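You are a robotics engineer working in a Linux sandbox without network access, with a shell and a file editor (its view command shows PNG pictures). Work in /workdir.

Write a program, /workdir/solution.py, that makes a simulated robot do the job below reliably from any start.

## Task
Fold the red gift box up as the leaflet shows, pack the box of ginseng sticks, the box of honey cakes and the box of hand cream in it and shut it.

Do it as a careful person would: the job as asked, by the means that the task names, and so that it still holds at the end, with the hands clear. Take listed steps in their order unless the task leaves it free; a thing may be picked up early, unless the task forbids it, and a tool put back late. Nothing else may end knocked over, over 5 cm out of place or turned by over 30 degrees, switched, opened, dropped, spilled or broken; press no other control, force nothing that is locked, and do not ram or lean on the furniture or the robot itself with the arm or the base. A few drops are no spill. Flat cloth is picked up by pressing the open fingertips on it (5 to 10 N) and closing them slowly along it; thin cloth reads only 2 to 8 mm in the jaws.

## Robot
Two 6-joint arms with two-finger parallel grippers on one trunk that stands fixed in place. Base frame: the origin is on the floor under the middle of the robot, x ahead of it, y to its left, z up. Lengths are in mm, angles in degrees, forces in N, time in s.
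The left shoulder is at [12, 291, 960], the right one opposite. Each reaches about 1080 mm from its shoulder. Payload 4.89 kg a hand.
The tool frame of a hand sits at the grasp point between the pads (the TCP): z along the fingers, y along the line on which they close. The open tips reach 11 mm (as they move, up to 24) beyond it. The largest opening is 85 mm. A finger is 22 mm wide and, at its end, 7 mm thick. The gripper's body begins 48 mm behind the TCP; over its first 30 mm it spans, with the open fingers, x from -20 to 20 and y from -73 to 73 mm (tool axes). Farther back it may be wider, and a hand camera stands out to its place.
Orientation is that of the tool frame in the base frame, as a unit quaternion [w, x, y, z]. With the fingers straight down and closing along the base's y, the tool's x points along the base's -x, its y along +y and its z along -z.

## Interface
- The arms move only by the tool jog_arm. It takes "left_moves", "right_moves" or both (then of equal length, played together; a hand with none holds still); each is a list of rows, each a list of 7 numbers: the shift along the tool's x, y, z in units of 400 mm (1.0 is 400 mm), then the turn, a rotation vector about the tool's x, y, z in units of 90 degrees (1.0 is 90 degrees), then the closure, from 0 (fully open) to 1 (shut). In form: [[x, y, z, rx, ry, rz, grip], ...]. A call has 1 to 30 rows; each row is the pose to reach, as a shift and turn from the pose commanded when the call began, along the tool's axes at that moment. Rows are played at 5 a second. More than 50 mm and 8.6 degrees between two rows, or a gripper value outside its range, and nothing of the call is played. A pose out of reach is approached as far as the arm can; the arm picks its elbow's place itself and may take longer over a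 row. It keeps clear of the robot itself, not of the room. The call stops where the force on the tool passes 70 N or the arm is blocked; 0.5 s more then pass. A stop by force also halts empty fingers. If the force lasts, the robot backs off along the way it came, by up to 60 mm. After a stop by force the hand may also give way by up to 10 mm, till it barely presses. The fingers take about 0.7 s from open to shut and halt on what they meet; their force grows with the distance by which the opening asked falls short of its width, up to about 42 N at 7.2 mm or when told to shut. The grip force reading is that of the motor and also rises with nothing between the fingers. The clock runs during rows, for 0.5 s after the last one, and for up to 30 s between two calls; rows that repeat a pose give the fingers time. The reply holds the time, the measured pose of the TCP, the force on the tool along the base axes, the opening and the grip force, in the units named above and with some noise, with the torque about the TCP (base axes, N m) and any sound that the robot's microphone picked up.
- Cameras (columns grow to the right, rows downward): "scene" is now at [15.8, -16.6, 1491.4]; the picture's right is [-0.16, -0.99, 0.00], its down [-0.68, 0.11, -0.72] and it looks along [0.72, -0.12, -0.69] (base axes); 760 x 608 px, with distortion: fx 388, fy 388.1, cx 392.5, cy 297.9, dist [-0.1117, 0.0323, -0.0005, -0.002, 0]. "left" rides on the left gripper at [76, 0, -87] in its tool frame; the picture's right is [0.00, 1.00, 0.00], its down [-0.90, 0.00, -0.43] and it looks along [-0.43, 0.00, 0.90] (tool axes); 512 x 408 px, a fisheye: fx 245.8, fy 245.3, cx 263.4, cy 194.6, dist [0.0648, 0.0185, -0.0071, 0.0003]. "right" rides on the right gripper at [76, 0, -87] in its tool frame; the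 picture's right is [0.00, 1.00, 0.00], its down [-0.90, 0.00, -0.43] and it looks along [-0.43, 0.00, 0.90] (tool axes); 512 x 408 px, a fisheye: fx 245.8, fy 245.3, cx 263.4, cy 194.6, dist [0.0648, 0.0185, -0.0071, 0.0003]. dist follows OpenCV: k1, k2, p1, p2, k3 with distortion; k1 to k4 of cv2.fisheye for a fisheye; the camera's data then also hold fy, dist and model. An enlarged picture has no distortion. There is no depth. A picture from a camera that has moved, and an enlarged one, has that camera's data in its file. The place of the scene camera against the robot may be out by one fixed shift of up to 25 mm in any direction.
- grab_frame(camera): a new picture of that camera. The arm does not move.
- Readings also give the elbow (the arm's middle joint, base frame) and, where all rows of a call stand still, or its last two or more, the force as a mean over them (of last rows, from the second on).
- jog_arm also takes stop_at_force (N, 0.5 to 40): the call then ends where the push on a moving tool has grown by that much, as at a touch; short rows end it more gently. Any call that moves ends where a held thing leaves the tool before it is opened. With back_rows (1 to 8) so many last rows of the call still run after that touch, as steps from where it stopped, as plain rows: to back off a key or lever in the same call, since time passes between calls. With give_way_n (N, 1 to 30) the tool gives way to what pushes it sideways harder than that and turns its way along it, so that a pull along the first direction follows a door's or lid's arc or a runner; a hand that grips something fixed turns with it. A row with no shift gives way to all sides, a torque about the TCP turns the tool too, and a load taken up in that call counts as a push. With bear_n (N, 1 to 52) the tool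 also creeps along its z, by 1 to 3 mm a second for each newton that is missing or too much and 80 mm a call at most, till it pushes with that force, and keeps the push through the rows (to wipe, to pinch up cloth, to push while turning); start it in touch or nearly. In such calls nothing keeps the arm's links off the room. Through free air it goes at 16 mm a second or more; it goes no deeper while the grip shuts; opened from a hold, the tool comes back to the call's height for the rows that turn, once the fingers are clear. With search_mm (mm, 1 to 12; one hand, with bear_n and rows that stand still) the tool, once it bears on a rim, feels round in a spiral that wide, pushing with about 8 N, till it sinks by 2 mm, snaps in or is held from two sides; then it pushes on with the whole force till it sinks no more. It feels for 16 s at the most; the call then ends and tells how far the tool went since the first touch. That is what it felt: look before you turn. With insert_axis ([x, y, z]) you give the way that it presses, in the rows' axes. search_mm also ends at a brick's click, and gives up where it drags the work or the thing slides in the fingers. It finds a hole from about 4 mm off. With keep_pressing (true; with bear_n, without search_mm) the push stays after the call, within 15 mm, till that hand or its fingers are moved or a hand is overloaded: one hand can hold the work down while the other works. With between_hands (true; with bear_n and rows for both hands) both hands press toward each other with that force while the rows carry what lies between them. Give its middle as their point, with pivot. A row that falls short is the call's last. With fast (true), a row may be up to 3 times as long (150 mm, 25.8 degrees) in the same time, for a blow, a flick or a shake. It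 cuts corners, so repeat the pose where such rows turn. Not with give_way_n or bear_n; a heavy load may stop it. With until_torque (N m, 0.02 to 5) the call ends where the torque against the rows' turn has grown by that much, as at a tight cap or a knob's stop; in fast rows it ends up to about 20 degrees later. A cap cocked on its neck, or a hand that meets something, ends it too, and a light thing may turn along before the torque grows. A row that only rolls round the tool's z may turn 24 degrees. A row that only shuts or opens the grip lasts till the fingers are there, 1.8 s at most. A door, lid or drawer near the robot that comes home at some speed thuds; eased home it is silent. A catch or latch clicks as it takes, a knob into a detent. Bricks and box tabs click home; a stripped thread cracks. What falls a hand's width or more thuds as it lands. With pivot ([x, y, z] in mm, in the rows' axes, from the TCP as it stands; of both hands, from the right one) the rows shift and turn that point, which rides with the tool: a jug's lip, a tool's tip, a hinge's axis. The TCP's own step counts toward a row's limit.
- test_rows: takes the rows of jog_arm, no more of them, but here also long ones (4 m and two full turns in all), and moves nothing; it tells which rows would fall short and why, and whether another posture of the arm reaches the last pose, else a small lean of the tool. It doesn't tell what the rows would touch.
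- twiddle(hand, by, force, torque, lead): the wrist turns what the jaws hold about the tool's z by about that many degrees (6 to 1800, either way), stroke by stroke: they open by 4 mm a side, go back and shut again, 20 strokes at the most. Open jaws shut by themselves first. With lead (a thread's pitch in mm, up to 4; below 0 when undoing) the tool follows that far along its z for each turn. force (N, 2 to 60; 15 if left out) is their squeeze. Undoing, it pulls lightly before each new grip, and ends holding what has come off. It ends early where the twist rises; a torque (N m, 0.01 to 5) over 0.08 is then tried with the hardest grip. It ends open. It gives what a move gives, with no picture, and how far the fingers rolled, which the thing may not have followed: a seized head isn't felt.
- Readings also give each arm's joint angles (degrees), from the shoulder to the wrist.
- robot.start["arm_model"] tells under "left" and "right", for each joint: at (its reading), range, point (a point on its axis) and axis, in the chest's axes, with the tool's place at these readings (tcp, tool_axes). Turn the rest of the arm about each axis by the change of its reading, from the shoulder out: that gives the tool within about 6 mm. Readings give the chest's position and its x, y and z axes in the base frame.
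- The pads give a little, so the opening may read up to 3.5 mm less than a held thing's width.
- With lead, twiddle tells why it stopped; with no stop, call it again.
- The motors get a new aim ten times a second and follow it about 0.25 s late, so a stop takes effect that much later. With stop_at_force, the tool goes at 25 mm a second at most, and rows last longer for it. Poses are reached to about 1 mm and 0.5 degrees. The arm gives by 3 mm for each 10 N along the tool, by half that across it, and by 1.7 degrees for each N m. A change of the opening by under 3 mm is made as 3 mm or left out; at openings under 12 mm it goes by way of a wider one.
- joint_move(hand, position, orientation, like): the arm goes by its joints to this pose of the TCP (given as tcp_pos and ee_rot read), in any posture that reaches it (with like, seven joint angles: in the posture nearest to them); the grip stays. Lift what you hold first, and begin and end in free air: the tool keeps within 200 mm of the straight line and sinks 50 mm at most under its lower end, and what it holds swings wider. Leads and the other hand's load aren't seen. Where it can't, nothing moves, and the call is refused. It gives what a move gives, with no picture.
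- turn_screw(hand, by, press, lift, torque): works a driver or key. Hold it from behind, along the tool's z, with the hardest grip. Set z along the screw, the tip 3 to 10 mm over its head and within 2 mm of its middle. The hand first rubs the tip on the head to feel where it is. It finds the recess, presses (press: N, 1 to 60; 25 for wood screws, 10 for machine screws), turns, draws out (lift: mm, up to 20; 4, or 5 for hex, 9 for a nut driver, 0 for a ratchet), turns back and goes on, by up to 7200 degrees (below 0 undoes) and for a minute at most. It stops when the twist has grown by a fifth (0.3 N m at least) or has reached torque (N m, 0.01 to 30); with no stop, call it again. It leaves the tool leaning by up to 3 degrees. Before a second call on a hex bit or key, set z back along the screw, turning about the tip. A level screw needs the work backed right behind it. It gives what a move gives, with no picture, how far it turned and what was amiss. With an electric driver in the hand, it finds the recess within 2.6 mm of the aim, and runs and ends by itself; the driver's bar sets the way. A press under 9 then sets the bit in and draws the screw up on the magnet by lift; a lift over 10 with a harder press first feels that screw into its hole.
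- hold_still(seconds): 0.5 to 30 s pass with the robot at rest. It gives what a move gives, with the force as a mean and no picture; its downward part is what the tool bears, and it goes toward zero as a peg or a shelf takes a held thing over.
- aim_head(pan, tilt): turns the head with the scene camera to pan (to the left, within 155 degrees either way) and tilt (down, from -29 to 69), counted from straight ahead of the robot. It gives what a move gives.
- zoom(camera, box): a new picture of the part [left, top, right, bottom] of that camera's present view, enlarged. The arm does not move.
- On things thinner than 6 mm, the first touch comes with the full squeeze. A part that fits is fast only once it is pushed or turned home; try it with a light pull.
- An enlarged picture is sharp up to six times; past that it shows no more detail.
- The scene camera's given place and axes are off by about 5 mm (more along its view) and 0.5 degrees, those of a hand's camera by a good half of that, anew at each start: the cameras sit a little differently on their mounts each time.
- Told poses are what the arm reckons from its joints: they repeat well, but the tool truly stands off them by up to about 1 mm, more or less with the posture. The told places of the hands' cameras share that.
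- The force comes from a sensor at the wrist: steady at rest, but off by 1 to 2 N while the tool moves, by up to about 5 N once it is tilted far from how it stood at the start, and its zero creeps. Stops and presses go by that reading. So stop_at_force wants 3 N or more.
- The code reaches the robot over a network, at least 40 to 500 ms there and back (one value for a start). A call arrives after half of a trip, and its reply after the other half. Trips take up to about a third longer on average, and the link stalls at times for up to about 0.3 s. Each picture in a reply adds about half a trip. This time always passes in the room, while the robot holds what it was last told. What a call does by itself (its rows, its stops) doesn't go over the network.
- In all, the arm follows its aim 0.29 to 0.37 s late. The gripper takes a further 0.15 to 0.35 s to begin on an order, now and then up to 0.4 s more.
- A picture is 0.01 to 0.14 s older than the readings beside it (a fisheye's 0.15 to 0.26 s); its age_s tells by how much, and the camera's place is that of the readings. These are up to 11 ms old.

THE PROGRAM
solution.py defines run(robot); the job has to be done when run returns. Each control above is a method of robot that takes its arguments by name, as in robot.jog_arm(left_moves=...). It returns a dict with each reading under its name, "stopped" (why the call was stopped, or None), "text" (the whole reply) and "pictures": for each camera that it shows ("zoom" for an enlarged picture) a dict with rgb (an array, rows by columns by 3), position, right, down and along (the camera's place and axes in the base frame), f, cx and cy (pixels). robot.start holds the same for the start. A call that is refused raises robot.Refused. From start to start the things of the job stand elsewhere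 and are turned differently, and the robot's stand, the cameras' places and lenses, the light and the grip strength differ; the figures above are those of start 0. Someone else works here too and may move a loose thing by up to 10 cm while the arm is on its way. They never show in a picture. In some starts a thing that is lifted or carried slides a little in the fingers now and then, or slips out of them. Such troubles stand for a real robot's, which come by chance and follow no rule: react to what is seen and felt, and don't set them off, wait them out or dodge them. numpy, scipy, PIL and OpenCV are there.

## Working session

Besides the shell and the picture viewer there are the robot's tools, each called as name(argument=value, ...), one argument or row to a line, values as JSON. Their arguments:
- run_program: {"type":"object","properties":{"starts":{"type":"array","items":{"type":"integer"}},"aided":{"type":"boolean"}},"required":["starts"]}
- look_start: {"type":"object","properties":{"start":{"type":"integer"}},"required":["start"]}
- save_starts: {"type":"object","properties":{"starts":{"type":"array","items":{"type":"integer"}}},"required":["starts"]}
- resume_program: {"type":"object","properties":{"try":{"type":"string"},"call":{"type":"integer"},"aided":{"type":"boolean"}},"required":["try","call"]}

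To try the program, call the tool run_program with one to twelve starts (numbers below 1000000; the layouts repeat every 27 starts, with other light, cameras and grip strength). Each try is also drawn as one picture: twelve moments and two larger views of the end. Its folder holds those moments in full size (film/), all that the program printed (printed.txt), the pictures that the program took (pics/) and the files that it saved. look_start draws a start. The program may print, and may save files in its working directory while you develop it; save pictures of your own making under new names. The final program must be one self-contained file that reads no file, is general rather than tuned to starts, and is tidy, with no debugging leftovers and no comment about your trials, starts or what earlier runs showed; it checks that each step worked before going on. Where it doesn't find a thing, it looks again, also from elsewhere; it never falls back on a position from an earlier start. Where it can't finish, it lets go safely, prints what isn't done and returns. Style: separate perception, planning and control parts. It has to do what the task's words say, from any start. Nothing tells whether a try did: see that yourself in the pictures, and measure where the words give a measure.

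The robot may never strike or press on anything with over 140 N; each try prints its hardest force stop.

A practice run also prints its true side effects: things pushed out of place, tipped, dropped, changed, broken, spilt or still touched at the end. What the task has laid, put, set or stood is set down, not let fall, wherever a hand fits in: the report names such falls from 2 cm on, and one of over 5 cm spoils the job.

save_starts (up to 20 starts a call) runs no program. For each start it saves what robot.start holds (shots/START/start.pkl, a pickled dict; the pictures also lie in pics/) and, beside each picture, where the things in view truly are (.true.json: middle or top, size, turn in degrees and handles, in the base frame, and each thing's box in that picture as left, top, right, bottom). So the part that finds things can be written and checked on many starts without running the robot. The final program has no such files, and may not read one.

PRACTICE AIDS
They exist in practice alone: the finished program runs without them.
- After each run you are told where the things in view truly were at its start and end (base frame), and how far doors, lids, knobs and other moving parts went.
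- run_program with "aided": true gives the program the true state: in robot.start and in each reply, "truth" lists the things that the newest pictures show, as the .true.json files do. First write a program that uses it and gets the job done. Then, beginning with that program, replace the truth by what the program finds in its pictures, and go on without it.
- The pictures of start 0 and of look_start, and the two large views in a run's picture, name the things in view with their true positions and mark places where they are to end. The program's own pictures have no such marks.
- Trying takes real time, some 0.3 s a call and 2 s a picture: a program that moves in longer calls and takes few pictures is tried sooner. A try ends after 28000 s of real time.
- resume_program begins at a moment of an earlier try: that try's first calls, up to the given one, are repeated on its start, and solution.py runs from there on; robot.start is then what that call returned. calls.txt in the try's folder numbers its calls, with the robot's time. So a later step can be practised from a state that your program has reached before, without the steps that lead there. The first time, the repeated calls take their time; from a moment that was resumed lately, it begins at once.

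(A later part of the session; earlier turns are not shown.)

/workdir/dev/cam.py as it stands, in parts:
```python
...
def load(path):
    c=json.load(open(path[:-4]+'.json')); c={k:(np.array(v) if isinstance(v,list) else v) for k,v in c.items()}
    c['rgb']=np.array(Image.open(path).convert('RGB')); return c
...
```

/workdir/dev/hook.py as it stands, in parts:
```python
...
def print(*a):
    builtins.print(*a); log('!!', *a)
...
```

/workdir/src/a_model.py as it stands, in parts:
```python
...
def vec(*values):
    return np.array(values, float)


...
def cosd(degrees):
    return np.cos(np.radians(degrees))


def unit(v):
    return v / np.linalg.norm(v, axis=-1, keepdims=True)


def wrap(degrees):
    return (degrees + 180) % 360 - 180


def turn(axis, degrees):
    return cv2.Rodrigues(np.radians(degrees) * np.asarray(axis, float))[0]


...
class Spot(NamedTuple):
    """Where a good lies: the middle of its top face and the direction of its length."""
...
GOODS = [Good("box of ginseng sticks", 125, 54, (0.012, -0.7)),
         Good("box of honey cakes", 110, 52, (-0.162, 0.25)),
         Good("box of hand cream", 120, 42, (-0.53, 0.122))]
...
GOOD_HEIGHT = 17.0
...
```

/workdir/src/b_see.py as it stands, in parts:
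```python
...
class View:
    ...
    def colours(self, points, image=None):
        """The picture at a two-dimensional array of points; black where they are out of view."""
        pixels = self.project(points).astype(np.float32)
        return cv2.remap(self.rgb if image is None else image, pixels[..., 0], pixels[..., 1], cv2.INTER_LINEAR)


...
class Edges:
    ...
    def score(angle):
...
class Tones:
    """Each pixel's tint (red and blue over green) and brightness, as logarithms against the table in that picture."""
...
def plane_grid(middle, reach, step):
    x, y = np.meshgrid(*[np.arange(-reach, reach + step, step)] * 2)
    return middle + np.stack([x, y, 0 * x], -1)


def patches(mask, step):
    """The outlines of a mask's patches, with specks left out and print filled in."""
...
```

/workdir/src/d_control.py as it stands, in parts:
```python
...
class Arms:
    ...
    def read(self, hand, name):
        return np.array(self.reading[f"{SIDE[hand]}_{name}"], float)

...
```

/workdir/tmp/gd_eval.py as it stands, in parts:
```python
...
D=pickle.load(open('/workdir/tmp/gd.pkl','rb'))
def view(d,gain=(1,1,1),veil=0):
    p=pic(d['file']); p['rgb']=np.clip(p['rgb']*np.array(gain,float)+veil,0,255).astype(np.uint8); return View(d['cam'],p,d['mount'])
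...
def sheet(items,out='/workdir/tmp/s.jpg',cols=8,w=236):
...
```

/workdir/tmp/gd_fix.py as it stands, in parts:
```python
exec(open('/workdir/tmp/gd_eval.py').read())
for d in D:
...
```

View /workdir/tmp/s.jpg

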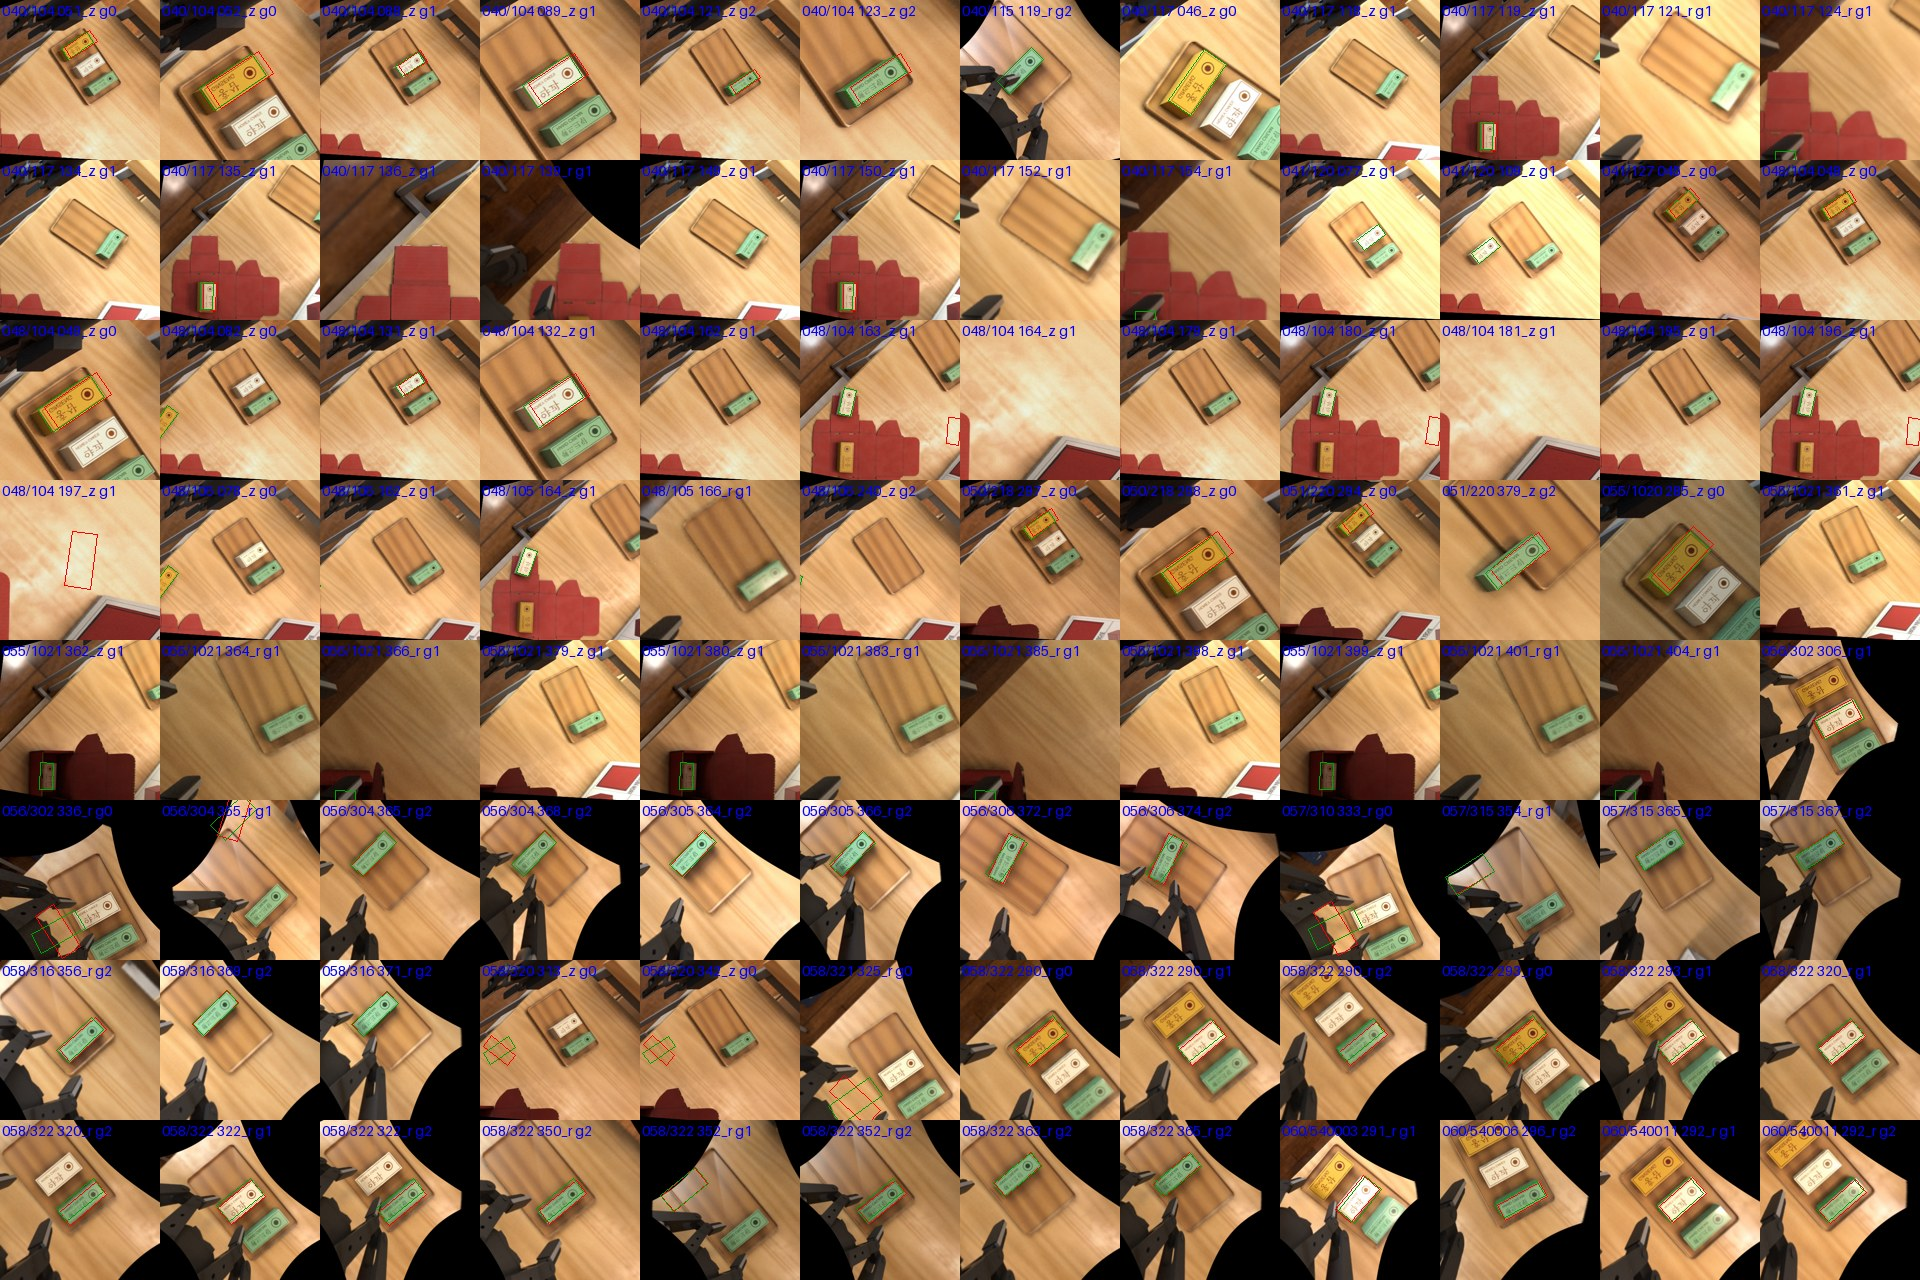

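```bash
cd /workdir && cat > tmp/gd_feat.py <<'E'
exec(open('/workdir/tmp/gd_eval.py').read())
part=int(sys.argv[1]); rng=np.random.default_rng(part)
def status(d):
    if d.get('moved'): return 'yes' if d['good']==2 and d['cam']=='right' or '540017' in d['run'] else 'no'
    if not d['present']: return 'no'
    if d['aided']:
        if abs(d['truth']-d['middle'])[:2].max()>d['reach']+60: return 'no'
        if abs(d['truth']-d['middle'])[:2].max()>d['reach']-60 or d['truth'][2]>739 or d['tilt']>8: return 'skip'
        if '1021' in d['run'] and d['truth'][0]<700: return 'skip'
    return 'yes'
def cands(view,good,middle,reach):
    step=max(reach/200,1.); points=plane_grid(middle,reach,step); rgb=view.colours(points); T=Tones(rgb); out=[]
    cs=T.tint@unit(vec(*good.tint)); lg=np.log(rgb+4); hp=np.linalg.norm(lg-cv2.GaussianBlur(lg,(0,0),3/step),axis=-1)
    for tol in(22,40,65):
        for level in(0.08,0.12,0.17,0.23,0.3,0.4):
            for c in patches((cs>cosd(tol)*T.saturation)&(T.saturation>level)&(T.brightness>-0.7),step):
                centre,size,angle=cv2.minAreaRect(c); heading=angle if size[0]>size[1] else angle+90
                p=points[0,0]+step*vec(*centre,0); eye=view.position-p; flank=eye*(1,1,0)*GOOD_HEIGHT/(eye[2]+GOOD_HEIGHT)
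                ex=vec(good.length,good.width)+abs(flank@turn(Z,heading))[:2]
                mis=abs(step*(vec(max(size),min(size))+1)-ex).sum()/100+1-cv2.contourArea(cv2.convexHull(c))/max(size[0]*size[1],1)
                if mis>0.6: continue
                m=np.zeros(cs.shape,np.uint8); cv2.fillPoly(m,[cv2.boxPoints((centre,(size[0]-12/step,size[1]-12/step),angle)).astype(np.int32)],1); m=m>0
                t=np.median(T.tint[m],0); sat=np.linalg.norm(t); hue=wrap(np.degrees(np.arctan2(t[1],t[0])-np.arctan2(good.tint[1],good.tint[0])))
                out.append((tol,level,mis,hue,sat,hp[m].mean(),np.percentile(hp[m],75),*(p-flank/2)[:2],heading,*t))
    return np.array(out).reshape(-1,12)
R=[]
for i,d in enumerate(D):
    if i%2!=part: continue
    s=status(d)
    if s=='skip': continue
    augs=[((1,1,1),0)]
    if i%6<2: augs+=[(rng.uniform(1.15,1.35)*rng.uniform(.95,1.05,3),0)]
    if i%12 in (2,3): augs+=[(rng.uniform(.45,.7)*rng.uniform(.92,1.08,3),0)]
    for g,veil in augs: R.append((i,s,tuple(g),cands(view(d,g,veil),GOODS[d['good']],d['middle'],d['reach'])))
pickle.dump(R,open(f'/workdir/tmp/gf{part}.pkl','wb'))
E
export OMP_NUM_THREADS=1 OPENBLAS_NUM_THREADS=1; time (python3 tmp/gd_feat.py 0 & python3 tmp/gd_feat.py 1; wait)
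```

```text
real	2m33.339s
user	4m40.796s
sys	0m20.084s
```

```bash
cd /workdir && cat > tmp/gd_an.py <<'E'
exec(open('/workdir/tmp/gd_eval.py').read())
R=sum([pickle.load(open(f'/workdir/tmp/gf{p}.pkl','rb')) for p in(0,1)],[])
np.set_printoptions(precision=3)
def near(d,C): return np.linalg.norm(C[:,7:9]-d['truth'][:2],axis=1)
kind=lambda g:'same' if g[0]==1 else 'bright' if g[0]>1 else 'dark'
if __name__=='__main__' and len(sys.argv)<2:
  for k in range(3):
    for kd in('same','bright','dark'):
        T=[];F=[];n=0
        for i,s,g,C in R:
            d=D[i]
            if d['good']!=k or kind(g)!=kd: continue
            e=near(d,C) if s=='yes' else np.full(len(C),99.)
            n+=s=='yes'
            if (e<20).any(): c=C[e<20]; T.append(c[c[:,2].argmin()])
            c=C[(e>40)&(C[:,2]<.42)]
            if len(c): F.append(c[c[:,2].argmin()])
        T=np.array(T);F=np.array(F).reshape(-1,12); print('good',k,kd,'true',len(T),'of',n,'false',len(F))
        for j,nm in((2,'mis'),(3,'hue'),(4,'sat'),(5,'print'),(6,'p75')):
            print('   ',nm,np.percentile(T[:,j],[0,1,5,50,95,99,100]),'|',np.percentile(F[:,j],[0,5,25,50,75,95,100]) if len(F) else '')
E
python3 tmp/gd_an.py
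```

```text
good 0 same true 263 of 263 false 68
    mis [0.015 0.018 0.023 0.072 0.226 0.261 0.299] | [0.211 0.253 0.32  0.366 0.394 0.417 0.419]
    hue [-14.121 -12.66   -6.888   0.757   3.399   4.574   6.821] | [-18.813  17.206  27.598  35.541  41.546  53.561  62.517]
    sat [0.233 0.308 0.355 0.599 0.675 0.69  0.698] | [0.072 0.076 0.089 0.123 0.164 0.311 0.329]
    print [0.116 0.121 0.138 0.19  0.247 0.259 0.263] | [0.013 0.015 0.019 0.046 0.092 0.127 0.173]
    p75 [0.144 0.15  0.172 0.247 0.31  0.332 0.347] | [0.016 0.021 0.025 0.035 0.11  0.168 0.226]
good 0 bright true 79 of 80 false 21
    mis [0.013 0.016 0.026 0.058 0.224 0.295 0.433] | [0.201 0.21  0.307 0.357 0.379 0.402 0.409]
    hue [-21.784 -19.618 -11.091  -0.504   4.877   5.643   6.054] | [ 3.373 26.904 34.89  44.305 54.493 65.044 66.245]
    sat [0.223 0.288 0.327 0.61  0.671 0.68  0.683] | [0.082 0.094 0.11  0.141 0.173 0.224 0.283]
    print [0.115 0.115 0.136 0.193 0.251 0.261 0.27 ] | [0.015 0.016 0.026 0.036 0.076 0.125 0.126]
    p75 [0.141 0.142 0.168 0.254 0.327 0.331 0.342] | [0.018 0.022 0.027 0.036 0.098 0.162 0.173]
good 0 dark true 42 of 42 false 10
    mis [0.022 0.022 0.027 0.08  0.24  0.249 0.249] | [0.337 0.34  0.359 0.388 0.395 0.404 0.406]
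    hue [-18.84  -16.694 -12.999   1.179   3.621   4.059   4.195] | [20.464 20.617 23.47  30.52  39.173 44.027 44.211]
    sat [0.273 0.284 0.32  0.589 0.658 0.684 0.699] | [0.075 0.076 0.082 0.09  0.11  0.139 0.145]
    print [0.113 0.118 0.138 0.182 0.238 0.251 0.254] | [0.016 0.017 0.017 0.027 0.106 0.124 0.131]
    p75 [0.139 0.146 0.183 0.239 0.3   0.317 0.319] | [0.022 0.023 0.024 0.031 0.122 0.165 0.178]
good 1 same true 445 of 449 false 561
    mis [0.017 0.021 0.029 0.05  0.202 0.242 0.29 ] | [0.107 0.144 0.175 0.199 0.217 0.271 0.397]
    hue [-29.767 -25.239 -16.813   4.273  13.264  16.215  19.526] | [-14.294  34.364  43.995  46.294  49.005  58.679  60.569]
    sat [0.186 0.187 0.208 0.319 0.394 0.414 0.451] | [0.095 0.315 0.458 0.487 0.51  0.531 0.554]
    print [0.039 0.059 0.09  0.142 0.2   0.222 0.24 ] | [0.012 0.086 0.122 0.152 0.174 0.21  0.328]
    p75 [0.041 0.065 0.1   0.165 0.234 0.271 0.33 ] | [0.016 0.108 0.159 0.196 0.224 0.262 0.339]
good 1 bright true 140 of 140 false 181
    mis [0.022 0.024 0.029 0.054 0.201 0.219 0.249] | [0.12  0.145 0.173 0.198 0.218 0.287 0.409]
    hue [-32.965 -32.852 -29.041  -1.359  16.792  20.658  23.513] | [-32.943 -17.54   32.997  43.86   46.953  55.757  59.677]
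    sat [0.198 0.23  0.254 0.372 0.475 0.5   0.505] | [0.182 0.266 0.36  0.445 0.498 0.534 0.557]
    print [0.023 0.032 0.054 0.122 0.193 0.226 0.23 ] | [0.011 0.089 0.119 0.154 0.173 0.204 0.323]
    p75 [0.013 0.027 0.05  0.137 0.228 0.258 0.286] | [0.015 0.109 0.155 0.196 0.223 0.253 0.338]
good 1 dark true 85 of 87 false 101
    mis [0.027 0.028 0.031 0.054 0.18  0.224 0.226] | [0.127 0.143 0.177 0.193 0.216 0.275 0.408]
    hue [-25.814 -20.087 -12.187   4.354  15.635  17.637  18.952] | [-1.586 33.983 43.934 45.777 49.025 58.215 63.011]
    sat [0.152 0.161 0.189 0.316 0.395 0.424 0.444] | [0.098 0.339 0.45  0.483 0.506 0.522 0.532]
    print [0.039 0.054 0.085 0.136 0.185 0.201 0.203] | [0.017 0.075 0.115 0.145 0.165 0.196 0.254]
    p75 [0.043 0.061 0.098 0.158 0.22  0.24  0.243] | [0.021 0.101 0.153 0.191 0.216 0.251 0.29 ]
good 2 same true 445 of 445 false 190
    mis [0.018 0.021 0.024 0.067 0.2   0.217 0.342] | [0.175 0.212 0.235 0.265 0.383 0.411 0.42 ]
    hue [-45.113 -15.204  -7.841   1.628   6.604   9.632  13.293] | [-65.863 -58.072 -45.442 -40.115 -37.323 -31.156 -27.637]
    sat [0.249 0.257 0.326 0.501 0.541 0.55  0.566] | [0.099 0.167 0.287 0.324 0.361 0.404 0.438]
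    print [0.044 0.062 0.088 0.151 0.209 0.237 0.261] | [0.014 0.042 0.102 0.137 0.167 0.2   0.276]
    p75 [0.058 0.084 0.112 0.192 0.261 0.29  0.381] | [0.017 0.023 0.125 0.159 0.193 0.239 0.285]
good 2 bright true 143 of 148 false 61
    mis [0.019 0.02  0.024 0.073 0.207 0.267 0.356] | [0.198 0.215 0.24  0.333 0.39  0.414 0.42 ]
    hue [-72.19  -70.847 -62.955  -0.625   4.896   7.065  11.05 ] | [-63.087 -61.359 -52.155 -44.974 -31.49   -7.958   4.814]
    sat [0.191 0.202 0.259 0.455 0.537 0.55  0.551] | [0.071 0.083 0.264 0.352 0.401 0.455 0.485]
    print [0.055 0.062 0.089 0.154 0.21  0.232 0.244] | [0.007 0.014 0.072 0.114 0.15  0.186 0.228]
    p75 [0.078 0.084 0.117 0.195 0.265 0.28  0.298] | [0.01  0.017 0.067 0.127 0.171 0.217 0.251]
good 2 dark true 71 of 71 false 35
    mis [0.023 0.023 0.027 0.081 0.205 0.215 0.223] | [0.188 0.211 0.242 0.279 0.374 0.406 0.416]
    hue [-14.331 -12.289  -7.737   1.495   8.416  11.761  14.921] | [-63.396 -59.211 -50.14  -41.313 -38.7   -36.704 -31.018]
    sat [0.239 0.263 0.334 0.492 0.531 0.542 0.545] | [0.123 0.191 0.27  0.309 0.354 0.388 0.422]
    print [0.062 0.069 0.084 0.145 0.195 0.227 0.237] | [0.013 0.03  0.097 0.124 0.149 0.19  0.218]
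    p75 [0.073 0.089 0.103 0.18  0.247 0.276 0.287] | [0.014 0.019 0.112 0.149 0.181 0.24  0.244]
```

```bash
cd /workdir && cat > tmp/gd_s.py <<'E'
import sys; sys.argv.append('x')
exec(open('/workdir/tmp/gd_an.py').read())
import itertools
PRE=[(D[i],s,kind(g),C,near(D[i],C),np.array(GOODS[D[i]['good']].tint),i,g) for i,s,g,C in R]
def ev(score,verbose=False):
    o={k:[0,0,0,0,0] for k in('same','bright','dark')}; bad=[]
    for d,s,kd,C,e,t,i,g in PRE:
        sc=score(C,t,d) if len(C) else np.array([1.]); j=sc.argmin(); got=sc[j]<0
        if s=='no': r=4 if got else None
        elif not got: r=1
        else: r=0 if e[j]<(16 if d['cam']=='scene' else 8 if d['aided'] else 11) else 2 if e[j]<40 else 3
        if r is not None: o[kd][r]+=1
        if r: bad.append((i,g,r,C[j] if got else None))
    return o,bad
old=lambda C,t,d: C[:,2]+9*((C[:,0]>22)|(C[:,1]>.35))-(0.3+d['reach']/2500)
if __name__=='__main__' and len(sys.argv)<3:
  print('ok miss off wrong fp'); print('old',ev(old)[0])
  for tols,a,p0,c,thr in itertools.product([(22,40),(22,40,65),(40,),(22,65)],[.25,.4],[.08],[0,4],[.42,.48]):
    f=lambda C,t,d: C[:,2]+9*~np.isin(C[:,0],tols)+a*np.linalg.norm(C[:,10:]-t,axis=1)/np.linalg.norm(t)**.5+c*np.maximum(0,p0-C[:,5])-(thr-.08+d['reach']/2500)
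    print(tols,a,p0,c,thr,*ev(f)[0].values())
E
python3 tmp/gd_s.py
```

```text
ok miss off wrong fp
old {'same': [1128, 21, 4, 4, 18], 'bright': [316, 40, 0, 12, 11], 'dark': [194, 4, 2, 0, 3]}
(22, 40) 0.25 0.08 0 0.42 [1147, 4, 3, 3, 24] [334, 20, 2, 12, 21] [197, 2, 1, 0, 5]
(22, 40) 0.25 0.08 0 0.48 [1147, 4, 3, 3, 34] [334, 20, 2, 12, 26] [197, 1, 1, 1, 6]
(22, 40) 0.25 0.08 4 0.42 [1144, 8, 3, 2, 16] [332, 20, 1, 15, 18] [196, 2, 1, 1, 1]
(22, 40) 0.25 0.08 4 0.48 [1144, 8, 3, 2, 23] [332, 20, 1, 15, 22] [196, 2, 1, 1, 3]
(22, 40) 0.4 0.08 0 0.42 [1144, 6, 3, 4, 14] [334, 22, 2, 10, 18] [197, 2, 1, 0, 1]
(22, 40) 0.4 0.08 0 0.48 [1146, 4, 3, 4, 24] [334, 21, 2, 11, 22] [197, 2, 1, 0, 5]
(22, 40) 0.4 0.08 4 0.42 [1143, 9, 3, 2, 10] [326, 24, 1, 17, 15] [196, 2, 1, 1, 0]
(22, 40) 0.4 0.08 4 0.48 [1144, 8, 3, 2, 18] [328, 21, 1, 18, 19] [196, 2, 1, 1, 2]
(22, 40, 65) 0.25 0.08 0 0.42 [1149, 2, 3, 3, 128] [347, 9, 1, 11, 48] [197, 2, 1, 0, 17]
(22, 40, 65) 0.25 0.08 0 0.48 [1150, 1, 3, 3, 133] [348, 8, 1, 11, 52] [197, 1, 1, 1, 17]
(22, 40, 65) 0.25 0.08 4 0.42 [1142, 5, 3, 7, 123] [340, 9, 1, 18, 46] [194, 2, 1, 3, 17]
(22, 40, 65) 0.25 0.08 4 0.48 [1142, 5, 3, 7, 126] [340, 9, 1, 18, 46] [194, 2, 1, 3, 17]
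(22, 40, 65) 0.4 0.08 0 0.42 [1147, 3, 3, 4, 54] [341, 15, 1, 11, 32] [197, 2, 1, 0, 6]
(22, 40, 65) 0.4 0.08 0 0.48 [1148, 2, 3, 4, 109] [345, 11, 1, 11, 46] [197, 2, 1, 0, 16]
(22, 40, 65) 0.4 0.08 4 0.42 [1140, 7, 3, 7, 50] [333, 16, 1, 18, 30] [196, 2, 1, 1, 5]
(22, 40, 65) 0.4 0.08 4 0.48 [1142, 5, 3, 7, 106] [338, 11, 1, 18, 44] [196, 2, 1, 1, 16]
(40,) 0.25 0.08 0 0.42 [1137, 15, 2, 3, 24] [330, 24, 2, 12, 21] [194, 5, 1, 0, 3]
(40,) 0.25 0.08 0 0.48 [1138, 13, 3, 3, 30] [331, 23, 2, 12, 24] [195, 3, 1, 1, 5]
(40,) 0.25 0.08 4 0.42 [1134, 19, 2, 2, 16] [328, 24, 1, 15, 18] [193, 5, 1, 1, 1]
(40,) 0.25 0.08 4 0.48 [1135, 17, 3, 2, 22] [329, 23, 1, 15, 21] [194, 4, 1, 1, 3]
(40,) 0.4 0.08 0 0.42 [1134, 17, 2, 4, 14] [329, 27, 2, 10, 17] [194, 5, 1, 0, 1]
(40,) 0.4 0.08 0 0.48 [1136, 15, 2, 4, 23] [330, 25, 2, 11, 21] [194, 5, 1, 0, 3]
(40,) 0.4 0.08 4 0.42 [1133, 20, 2, 2, 10] [321, 29, 1, 17, 15] [193, 5, 1, 1, 0]
(40,) 0.4 0.08 4 0.48 [1134, 19, 2, 2, 18] [324, 25, 1, 18, 19] [193, 5, 1, 1, 2]
(22, 65) 0.25 0.08 0 0.42 [1147, 4, 3, 3, 125] [347, 9, 1, 11, 48] [196, 2, 2, 0, 17]
(22, 65) 0.25 0.08 0 0.48 [1148, 2, 4, 3, 127] [348, 8, 1, 11, 51] [196, 1, 2, 1, 17]
(22, 65) 0.25 0.08 4 0.42 [1141, 7, 3, 6, 122] [340, 9, 1, 18, 46] [193, 2, 2, 3, 17]
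(22, 65) 0.25 0.08 4 0.48 [1141, 6, 4, 6, 123] [340, 9, 1, 18, 46] [193, 2, 2, 3, 17]
(22, 65) 0.4 0.08 0 0.42 [1145, 5, 3, 4, 53] [341, 15, 1, 11, 32] [196, 3, 1, 0, 6]
(22, 65) 0.4 0.08 0 0.48 [1146, 4, 3, 4, 109] [345, 11, 1, 11, 46] [196, 2, 2, 0, 16]
(22, 65) 0.4 0.08 4 0.42 [1138, 9, 3, 7, 49] [333, 16, 1, 18, 30] [195, 3, 1, 1, 5]
(22, 65) 0.4 0.08 4 0.48 [1140, 7, 3, 7, 106] [338, 11, 1, 18, 44] [195, 2, 2, 1, 16]
```

```bash
cd /workdir && cat > tmp/gd_v.py <<'E'
import sys; sys.argv.append('x')
exec(open('/workdir/tmp/gd_s.py').read())
f=lambda C,t,d: C[:,2]+9*~np.isin(C[:,0],(22,40))+.4*np.linalg.norm(C[:,10:]-t,axis=1)/np.linalg.norm(t)**.5-(.34+d['reach']/2500)
o,bad=ev(f); I=[]
for i,g,r,c in sorted(bad,key=lambda b:b[2]):
    d=D[i]; I.append((d,view(d,g),[(None if c is None else Spot(vec(*c[7:9],d['middle'][2]),c[9]),(255,0,0)),(Spot(d['truth'],d['yaw']) if r<4 else None,(0,160,0))]))
print(len(I)); sheet(I,cols=11,w=175)
E
python3 tmp/gd_v.py
```

```text
83
```

View /workdir/tmp/s.jpg

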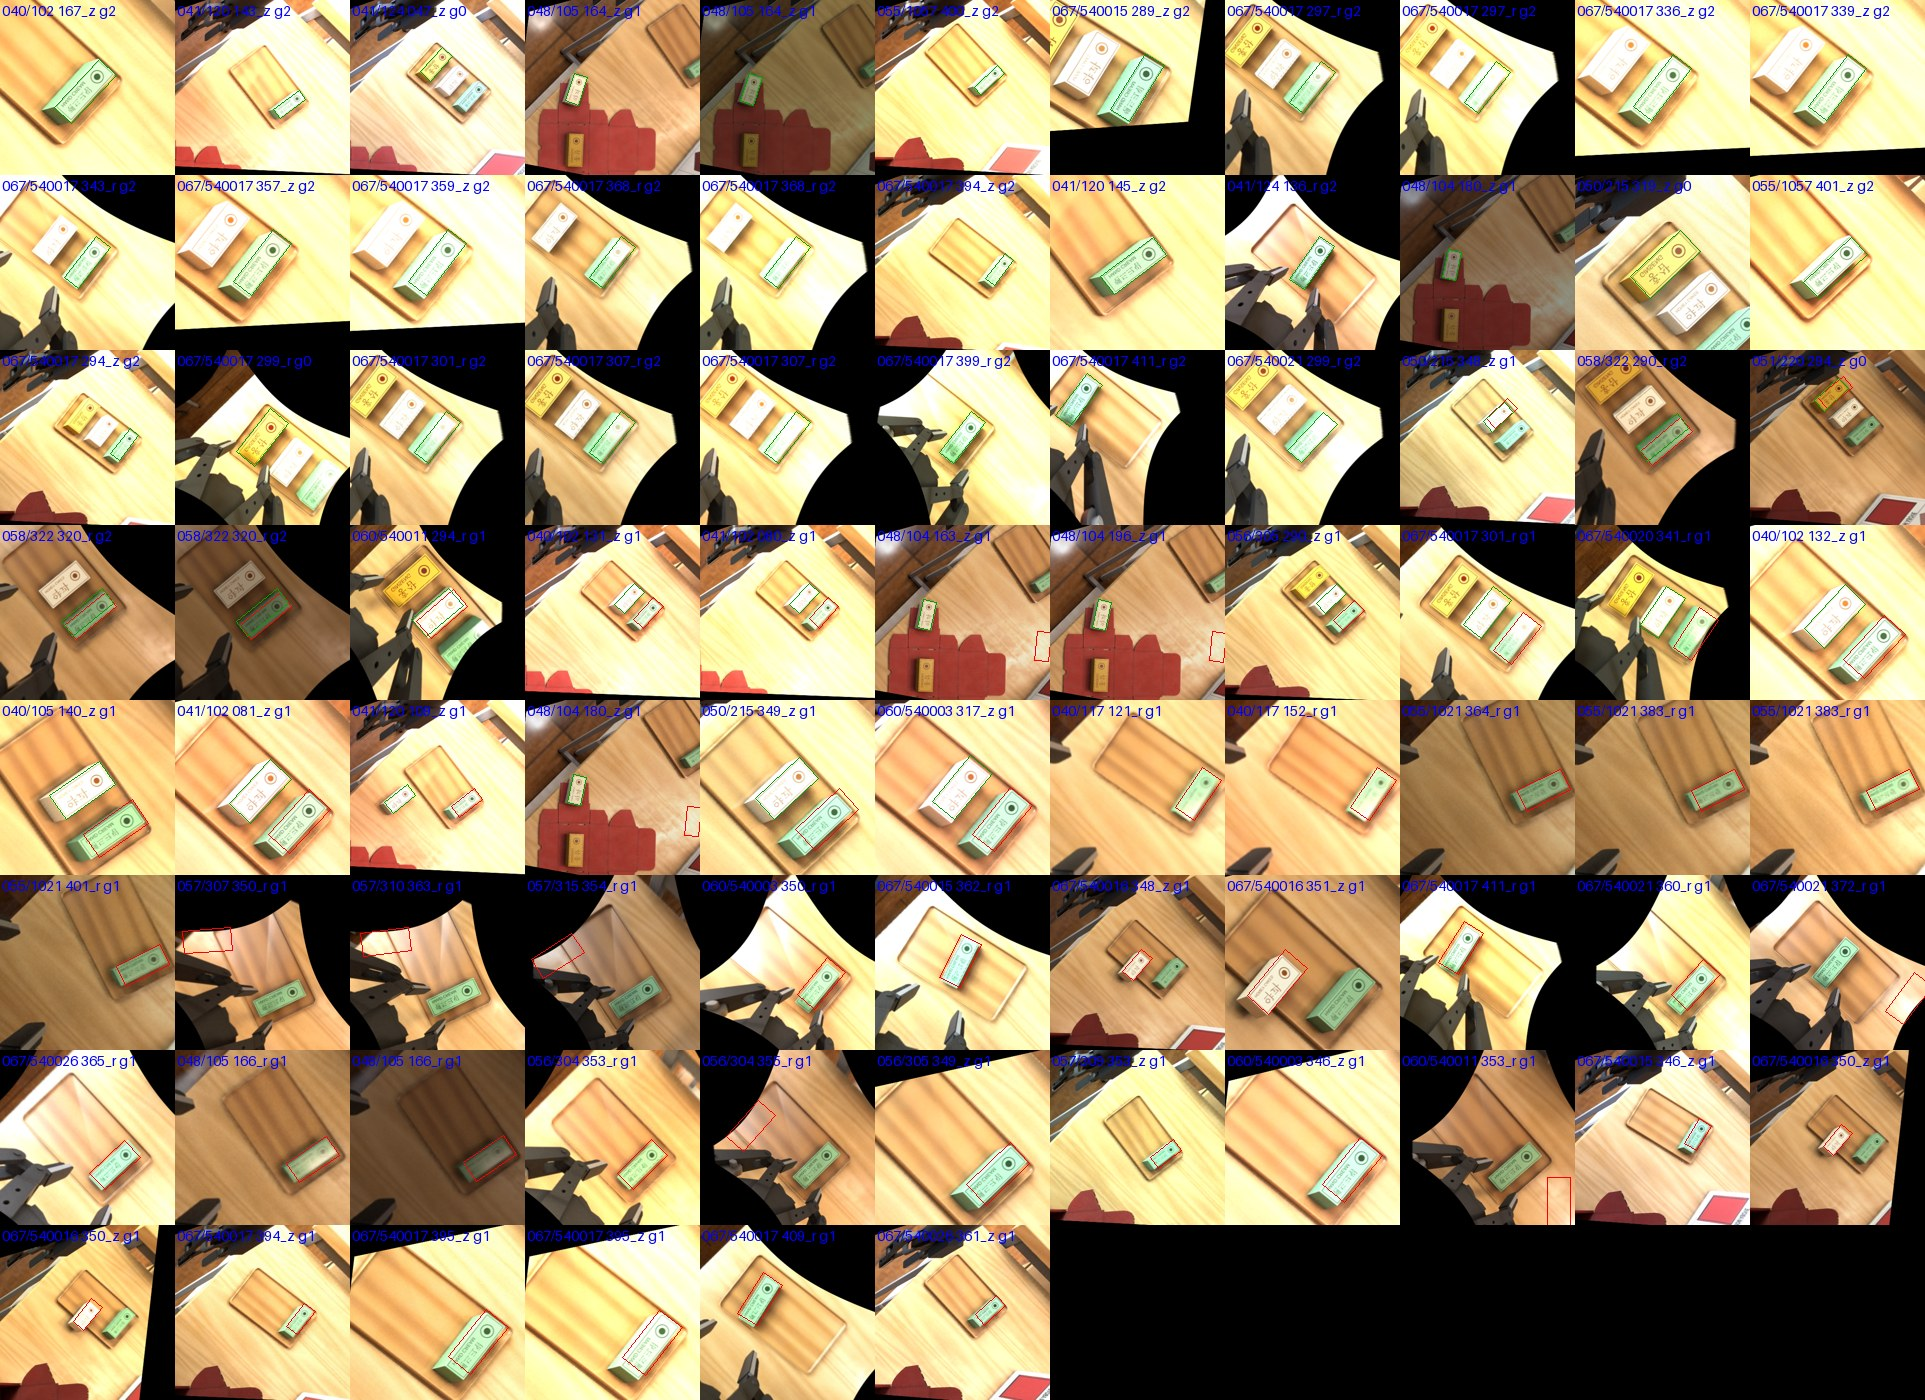

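```bash
cd /workdir && python3 - <<'E'
s=open('tmp/gd_feat.py').read()
s=s.replace("out.append((tol,level,mis,hue,sat,hp[m].mean(),np.percentile(hp[m],75),*(p-flank/2)[:2],heading,*t))",
"b=T.brightness[m]; dk=b<=np.percentile(b,12); ink=T.tint[m][dk].mean(0); out.append((tol,level,mis,hue,sat,hp[m].mean(),np.median(b)-b[dk].mean(),*(p-flank/2)[:2],heading,*t,*ink,*T.tint[m].mean(0)))").replace("reshape(-1,12)","reshape(-1,16)")
s=s.replace("if d.get('moved'): return 'yes' if d['good']==2 and d['cam']=='right' or '540017' in d['run'] else 'no'","if d.get('moved'): return 'yes' if d['good']==2 and d['cam']=='right' or '540017' in d['run'] and d['n']<380 or '540016' in d['run'] and d['good']==1 and d['n']<360 else 'no'")
open('tmp/gd_feat.py','w').write(s)
s=open('tmp/gd_an.py').read()
s=s.replace("reshape(-1,12)","reshape(-1,16)").replace("((2,'mis'),(3,'hue'),(4,'sat'),(5,'print'),(6,'p75'))","((6,'drop'),(12,'inkr'),(13,'inkb'),(14,'meanr'),(15,'meanb'))").replace("('same','bright','dark')","('same','bright')")
open('tmp/gd_an.py','w').write(s)
E
export OMP_NUM_THREADS=1 OPENBLAS_NUM_THREADS=1; (python3 tmp/gd_feat.py 0 & python3 tmp/gd_feat.py 1; wait); python3 tmp/gd_an.py
```

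```text
good 0 same true 263 of 263 false 68
    drop [0.37  0.401 0.461 0.655 0.89  0.952 0.976] | [0.03  0.048 0.122 0.284 0.527 0.788 0.918]
    inkr [0.093 0.126 0.161 0.277 0.438 0.465 0.529] | [-0.107  0.01   0.043  0.065  0.128  0.261  0.29 ]
    inkb [-0.832 -0.784 -0.752 -0.589 -0.45  -0.401 -0.279] | [-0.242 -0.192 -0.139 -0.109 -0.068 -0.006  0.053]
    meanr [-0.05  -0.01   0.012  0.057  0.096  0.103  0.117] | [-0.165 -0.074  0.026  0.042  0.096  0.226  0.257]
    meanb [-0.716 -0.705 -0.676 -0.578 -0.383 -0.317 -0.246] | [-0.225 -0.19  -0.115 -0.081 -0.062 -0.025  0.018]
good 0 bright true 79 of 80 false 21
    drop [0.394 0.414 0.486 0.665 0.924 0.96  0.964] | [0.046 0.054 0.09  0.274 0.346 0.509 0.536]
    inkr [0.149 0.155 0.191 0.354 0.515 0.59  0.603] | [0.036 0.039 0.078 0.117 0.153 0.213 0.266]
    inkb [-0.837 -0.805 -0.781 -0.627 -0.465 -0.415 -0.409] | [-0.199 -0.173 -0.144 -0.117 -0.078 -0.016  0.022]
    meanr [-0.061 -0.021 -0.002  0.061  0.112  0.131  0.145] | [-0.119 -0.103  0.049  0.089  0.123  0.17   0.226]
    meanb [-0.696 -0.694 -0.684 -0.594 -0.354 -0.284 -0.245] | [-0.143 -0.141 -0.128 -0.074 -0.052 -0.007 -0.002]
good 1 same true 448 of 452 false 561
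    drop [0.134 0.21  0.281 0.532 0.824 0.932 1.156] | [0.064 0.263 0.368 0.453 0.55  0.705 3.839]
    inkr [-0.1   -0.093 -0.062  0.001  0.088  0.138  0.16 ] | [-0.629 -0.576 -0.519 -0.475 -0.441 -0.126  0.165]
    inkb [-0.119 -0.072 -0.05   0.071  0.158  0.189  0.212] | [-0.133 -0.09  -0.015  0.011  0.031  0.101  0.433]
    meanr [-0.252 -0.229 -0.211 -0.151 -0.073 -0.019  0.008] | [-0.554 -0.522 -0.503 -0.481 -0.443 -0.273 -0.055]
    meanb [0.107 0.107 0.12  0.229 0.3   0.333 0.337] | [-0.031 -0.026  0.056  0.083  0.102  0.134  0.236]
good 1 bright true 141 of 141 false 181
    drop [0.08  0.1   0.147 0.439 0.761 0.865 0.899] | [0.    0.218 0.355 0.442 0.537 0.856 3.087]
    inkr [-0.069 -0.061 -0.037  0.045  0.14   0.216  0.27 ] | [-0.608 -0.559 -0.485 -0.438 -0.338 -0.116  0.339]
    inkb [-0.1   -0.092 -0.04   0.082  0.206  0.25   0.258] | [-0.228 -0.052 -0.01   0.024  0.05   0.128  0.297]
    meanr [-0.266 -0.263 -0.241 -0.146 -0.005  0.016  0.038] | [-0.541 -0.526 -0.494 -0.433 -0.307 -0.109  0.   ]
    meanb [0.116 0.125 0.148 0.28  0.389 0.416 0.43 ] | [-0.024  0.008  0.07   0.099  0.143  0.253  0.375]
good 2 same true 445 of 445 false 190
    drop [0.084 0.169 0.285 0.478 0.65  0.702 1.449] | [0.055 0.091 0.376 0.476 0.649 1.074 3.578]
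    inkr [-0.638 -0.628 -0.602 -0.498 -0.329 -0.242 -0.056] | [-0.193 -0.1   -0.059 -0.03   0.01   0.073  0.196]
    inkb [-0.122 -0.089 -0.058  0.006  0.088  0.123  0.18 ] | [-0.166 -0.021  0.06   0.104  0.146  0.271  0.338]
    meanr [-0.563 -0.548 -0.534 -0.495 -0.293 -0.229 -0.164] | [-0.236 -0.214 -0.184 -0.162 -0.136 -0.061 -0.006]
    meanb [-0.02   0.009  0.042  0.087  0.128  0.189  0.277] | [0.061 0.127 0.201 0.23  0.273 0.308 0.379]
good 2 bright true 143 of 148 false 61
    drop [0.091 0.179 0.247 0.476 0.669 0.691 0.893] | [0.    0.05  0.257 0.425 0.589 0.886 1.016]
    inkr [-0.635 -0.623 -0.587 -0.452 -0.224 -0.15  -0.149] | [-0.138 -0.091 -0.045 -0.006  0.029  0.179  0.277]
    inkb [-0.113 -0.096 -0.044  0.013  0.088  0.117  0.159] | [-0.146 -0.095  0.046  0.103  0.144  0.281  0.31 ]
    meanr [-0.55  -0.545 -0.532 -0.444 -0.116 -0.06  -0.056] | [-0.284 -0.215 -0.18  -0.131 -0.085 -0.052 -0.04 ]
    meanb [-0.005  0.037  0.054  0.104  0.237  0.279  0.288] | [0.014 0.031 0.185 0.259 0.302 0.357 0.381]
```

```bash
cd /workdir && cat > tmp/gd_s2.py <<'E'
import sys; sys.argv+=['x','y']
exec(open('/workdir/tmp/gd_s.py').read())
INK=[.3,0,-.45]
def F(tols,a,b,c,thr,levels=9): return lambda C,t,d: C[:,2]+9*(~np.isin(C[:,0],tols)|(C[:,1]>levels))+a*np.linalg.norm(C[:,14:16]-t,axis=1)+b*abs(C[:,12]-INK[d['good']])+c*np.maximum(0,.2-C[:,6])-(thr-.08+d['reach']/2500)
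if len(sys.argv)==4:
  print('old',*ev(old)[0].values())
  for tols,a,b,c,thr in itertools.product([(22,40,65),(22,65),(30,65)],[.25,.4],[.4,.7],[0,1],[.42,.5]):
    print(tols,a,b,c,thr,*ev(F(tols,a,b,c,thr))[0].values())
E
python3 tmp/gd_s2.py
```

```text
old [1129, 21, 4, 6, 15] [317, 40, 0, 12, 10] [194, 4, 2, 0, 3]
(22, 40, 65) 0.25 0.4 0 0.42 [1150, 2, 3, 5, 42] [352, 13, 2, 2, 26] [197, 2, 1, 0, 7]
(22, 40, 65) 0.25 0.4 0 0.5 [1150, 2, 3, 5, 102] [357, 8, 2, 2, 46] [197, 1, 1, 1, 14]
(22, 40, 65) 0.25 0.4 1 0.42 [1150, 3, 3, 4, 36] [352, 13, 2, 2, 23] [197, 2, 1, 0, 6]
(22, 40, 65) 0.25 0.4 1 0.5 [1151, 2, 3, 4, 99] [356, 9, 2, 2, 43] [197, 1, 1, 1, 14]
(22, 40, 65) 0.25 0.7 0 0.42 [1150, 2, 3, 5, 15] [350, 16, 2, 1, 15] [197, 2, 1, 0, 6]
(22, 40, 65) 0.25 0.7 0 0.5 [1150, 2, 3, 5, 28] [353, 13, 2, 1, 25] [197, 2, 1, 0, 8]
(22, 40, 65) 0.25 0.7 1 0.42 [1150, 6, 3, 1, 9] [350, 16, 2, 1, 11] [197, 2, 1, 0, 4]
(22, 40, 65) 0.25 0.7 1 0.5 [1151, 2, 3, 4, 24] [353, 13, 2, 1, 20] [197, 2, 1, 0, 7]
(22, 40, 65) 0.4 0.4 0 0.42 [1149, 3, 3, 5, 17] [348, 16, 2, 3, 19] [197, 2, 1, 0, 6]
(22, 40, 65) 0.4 0.4 0 0.5 [1150, 2, 3, 5, 57] [352, 12, 2, 3, 32] [197, 2, 1, 0, 8]
(22, 40, 65) 0.4 0.4 1 0.42 [1149, 6, 3, 2, 14] [348, 16, 2, 3, 18] [197, 2, 1, 0, 4]
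(22, 40, 65) 0.4 0.4 1 0.5 [1151, 2, 3, 4, 53] [352, 12, 2, 3, 29] [197, 2, 1, 0, 6]
(22, 40, 65) 0.4 0.7 0 0.42 [1147, 6, 2, 5, 9] [346, 20, 2, 1, 11] [196, 3, 1, 0, 4]
(22, 40, 65) 0.4 0.7 0 0.5 [1151, 2, 2, 5, 22] [350, 16, 2, 1, 21] [197, 2, 1, 0, 8]
(22, 40, 65) 0.4 0.7 1 0.42 [1147, 10, 2, 1, 6] [346, 20, 2, 1, 7] [196, 3, 1, 0, 2]
(22, 40, 65) 0.4 0.7 1 0.5 [1151, 3, 2, 4, 17] [350, 16, 2, 1, 16] [197, 2, 1, 0, 6]
(22, 65) 0.25 0.4 0 0.42 [1148, 4, 3, 5, 41] [353, 13, 2, 1, 25] [196, 3, 1, 0, 7]
(22, 65) 0.25 0.4 0 0.5 [1148, 2, 5, 5, 97] [358, 8, 2, 1, 46] [196, 1, 2, 1, 14]
(22, 65) 0.25 0.4 1 0.42 [1148, 5, 3, 4, 35] [353, 13, 2, 1, 22] [196, 3, 1, 0, 6]
(22, 65) 0.25 0.4 1 0.5 [1149, 2, 5, 4, 95] [357, 9, 2, 1, 43] [196, 1, 2, 1, 14]
(22, 65) 0.25 0.7 0 0.42 [1147, 5, 3, 5, 15] [349, 17, 2, 1, 15] [196, 3, 1, 0, 6]
(22, 65) 0.25 0.7 0 0.5 [1148, 2, 5, 5, 26] [353, 13, 2, 1, 24] [196, 2, 2, 0, 8]
(22, 65) 0.25 0.7 1 0.42 [1147, 9, 3, 1, 9] [349, 17, 2, 1, 11] [196, 3, 1, 0, 4]
(22, 65) 0.25 0.7 1 0.5 [1149, 2, 5, 4, 23] [353, 13, 2, 1, 19] [196, 2, 2, 0, 7]
(22, 65) 0.4 0.4 0 0.42 [1147, 5, 3, 5, 16] [349, 16, 2, 2, 19] [196, 3, 1, 0, 6]
(22, 65) 0.4 0.4 0 0.5 [1148, 3, 4, 5, 56] [353, 12, 2, 2, 32] [196, 2, 2, 0, 8]
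(22, 65) 0.4 0.4 1 0.42 [1147, 8, 3, 2, 13] [349, 16, 2, 2, 18] [196, 3, 1, 0, 4]
(22, 65) 0.4 0.4 1 0.5 [1149, 3, 4, 4, 52] [353, 12, 2, 2, 29] [196, 2, 2, 0, 6]
(22, 65) 0.4 0.7 0 0.42 [1144, 9, 2, 5, 9] [345, 21, 2, 1, 10] [195, 4, 1, 0, 4]
(22, 65) 0.4 0.7 0 0.5 [1148, 4, 3, 5, 22] [350, 16, 2, 1, 21] [196, 3, 1, 0, 8]
(22, 65) 0.4 0.7 1 0.42 [1144, 13, 2, 1, 6] [345, 21, 2, 1, 7] [195, 4, 1, 0, 2]
(22, 65) 0.4 0.7 1 0.5 [1148, 5, 3, 4, 16] [350, 16, 2, 1, 16] [196, 3, 1, 0, 6]
(30, 65) 0.25 0.4 0 0.42 [1120, 32, 3, 5, 40] [342, 24, 2, 1, 25] [191, 8, 1, 0, 7]
(30, 65) 0.25 0.4 0 0.5 [1125, 24, 5, 6, 96] [350, 16, 2, 1, 45] [191, 6, 1, 2, 14]
(30, 65) 0.25 0.4 1 0.42 [1120, 33, 3, 4, 35] [342, 24, 2, 1, 21] [191, 8, 1, 0, 6]
(30, 65) 0.25 0.4 1 0.5 [1126, 24, 5, 5, 95] [349, 17, 2, 1, 42] [191, 6, 1, 2, 14]
(30, 65) 0.25 0.7 0 0.42 [1120, 32, 3, 5, 14] [335, 31, 2, 1, 15] [191, 8, 1, 0, 6]
(30, 65) 0.25 0.7 0 0.5 [1124, 26, 5, 5, 23] [343, 23, 2, 1, 22] [191, 8, 1, 0, 6]
(30, 65) 0.25 0.7 1 0.42 [1120, 36, 3, 1, 9] [335, 31, 2, 1, 10] [191, 8, 1, 0, 4]
(30, 65) 0.25 0.7 1 0.5 [1125, 26, 5, 4, 21] [343, 23, 2, 1, 18] [191, 8, 1, 0, 6]
(30, 65) 0.4 0.4 0 0.42 [1118, 34, 3, 5, 16] [337, 28, 2, 2, 19] [190, 9, 1, 0, 5]
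(30, 65) 0.4 0.4 0 0.5 [1122, 27, 5, 6, 53] [343, 22, 2, 2, 31] [191, 7, 1, 1, 7]
(30, 65) 0.4 0.4 1 0.42 [1118, 37, 3, 2, 13] [337, 28, 2, 2, 17] [190, 9, 1, 0, 3]
(30, 65) 0.4 0.4 1 0.5 [1123, 27, 5, 5, 50] [343, 22, 2, 2, 28] [191, 7, 1, 1, 6]
(30, 65) 0.4 0.7 0 0.42 [1109, 44, 2, 5, 9] [332, 34, 2, 1, 10] [189, 10, 1, 0, 4]
(30, 65) 0.4 0.7 0 0.5 [1121, 29, 5, 5, 19] [340, 26, 2, 1, 19] [191, 8, 1, 0, 6]
(30, 65) 0.4 0.7 1 0.42 [1109, 48, 2, 1, 6] [332, 34, 2, 1, 6] [189, 10, 1, 0, 2]
(30, 65) 0.4 0.7 1 0.5 [1121, 30, 5, 4, 14] [340, 26, 2, 1, 15] [191, 8, 1, 0, 4]
```

```bash
cd /workdir && cat > tmp/gd_v.py <<'E'
import sys; sys.argv+=['z']
exec(open('/workdir/tmp/gd_s2.py').read())
for a in [(.25,.7,1,.42),(.25,.7,1.5,.45),(.2,.8,1.5,.45),(.3,.8,1.5,.47),(.15,.7,2,.42)]: print(a,*ev(F((22,40,65),*a))[0].values(),'|',*ev(F((22,40,65),*a,levels=.35))[0].values())
o,bad=ev(F((22,40,65),.25,.7,1.5,.45)); I=[]
for i,g,r,c in sorted(bad,key=lambda b:b[2]):
    d=D[i]; I.append((d,view(d,g),[(None if c is None else Spot(vec(*c[7:9],d['middle'][2]),c[9]),(255,0,0)),(Spot(d['truth'],d['yaw']) if r<4 else None,(0,160,0))]))
print(len(I)); sheet(I,cols=10,w=180)
E
python3 tmp/gd_v.py
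```

```text
(0.25, 0.7, 1, 0.42) [1150, 6, 3, 1, 9] [350, 16, 2, 1, 11] [197, 2, 1, 0, 4] | [1148, 8, 3, 1, 9] [351, 16, 1, 1, 11] [196, 3, 1, 0, 4]
(0.25, 0.7, 1.5, 0.45) [1150, 6, 3, 1, 14] [350, 16, 2, 1, 11] [197, 2, 1, 0, 4] | [1148, 8, 3, 1, 14] [351, 16, 1, 1, 11] [197, 2, 1, 0, 4]
(0.2, 0.8, 1.5, 0.45) [1150, 6, 3, 1, 13] [350, 16, 2, 1, 12] [197, 2, 1, 0, 4] | [1149, 7, 3, 1, 13] [351, 16, 1, 1, 12] [197, 2, 1, 0, 4]
(0.3, 0.8, 1.5, 0.47) [1151, 6, 2, 1, 14] [350, 16, 2, 1, 13] [197, 2, 1, 0, 4] | [1150, 7, 2, 1, 14] [351, 16, 1, 1, 13] [197, 2, 1, 0, 4]
(0.15, 0.7, 2, 0.42) [1150, 6, 3, 1, 13] [351, 15, 2, 1, 10] [197, 2, 1, 0, 4] | [1148, 8, 3, 1, 13] [352, 15, 1, 1, 10] [197, 2, 1, 0, 4]
61
```

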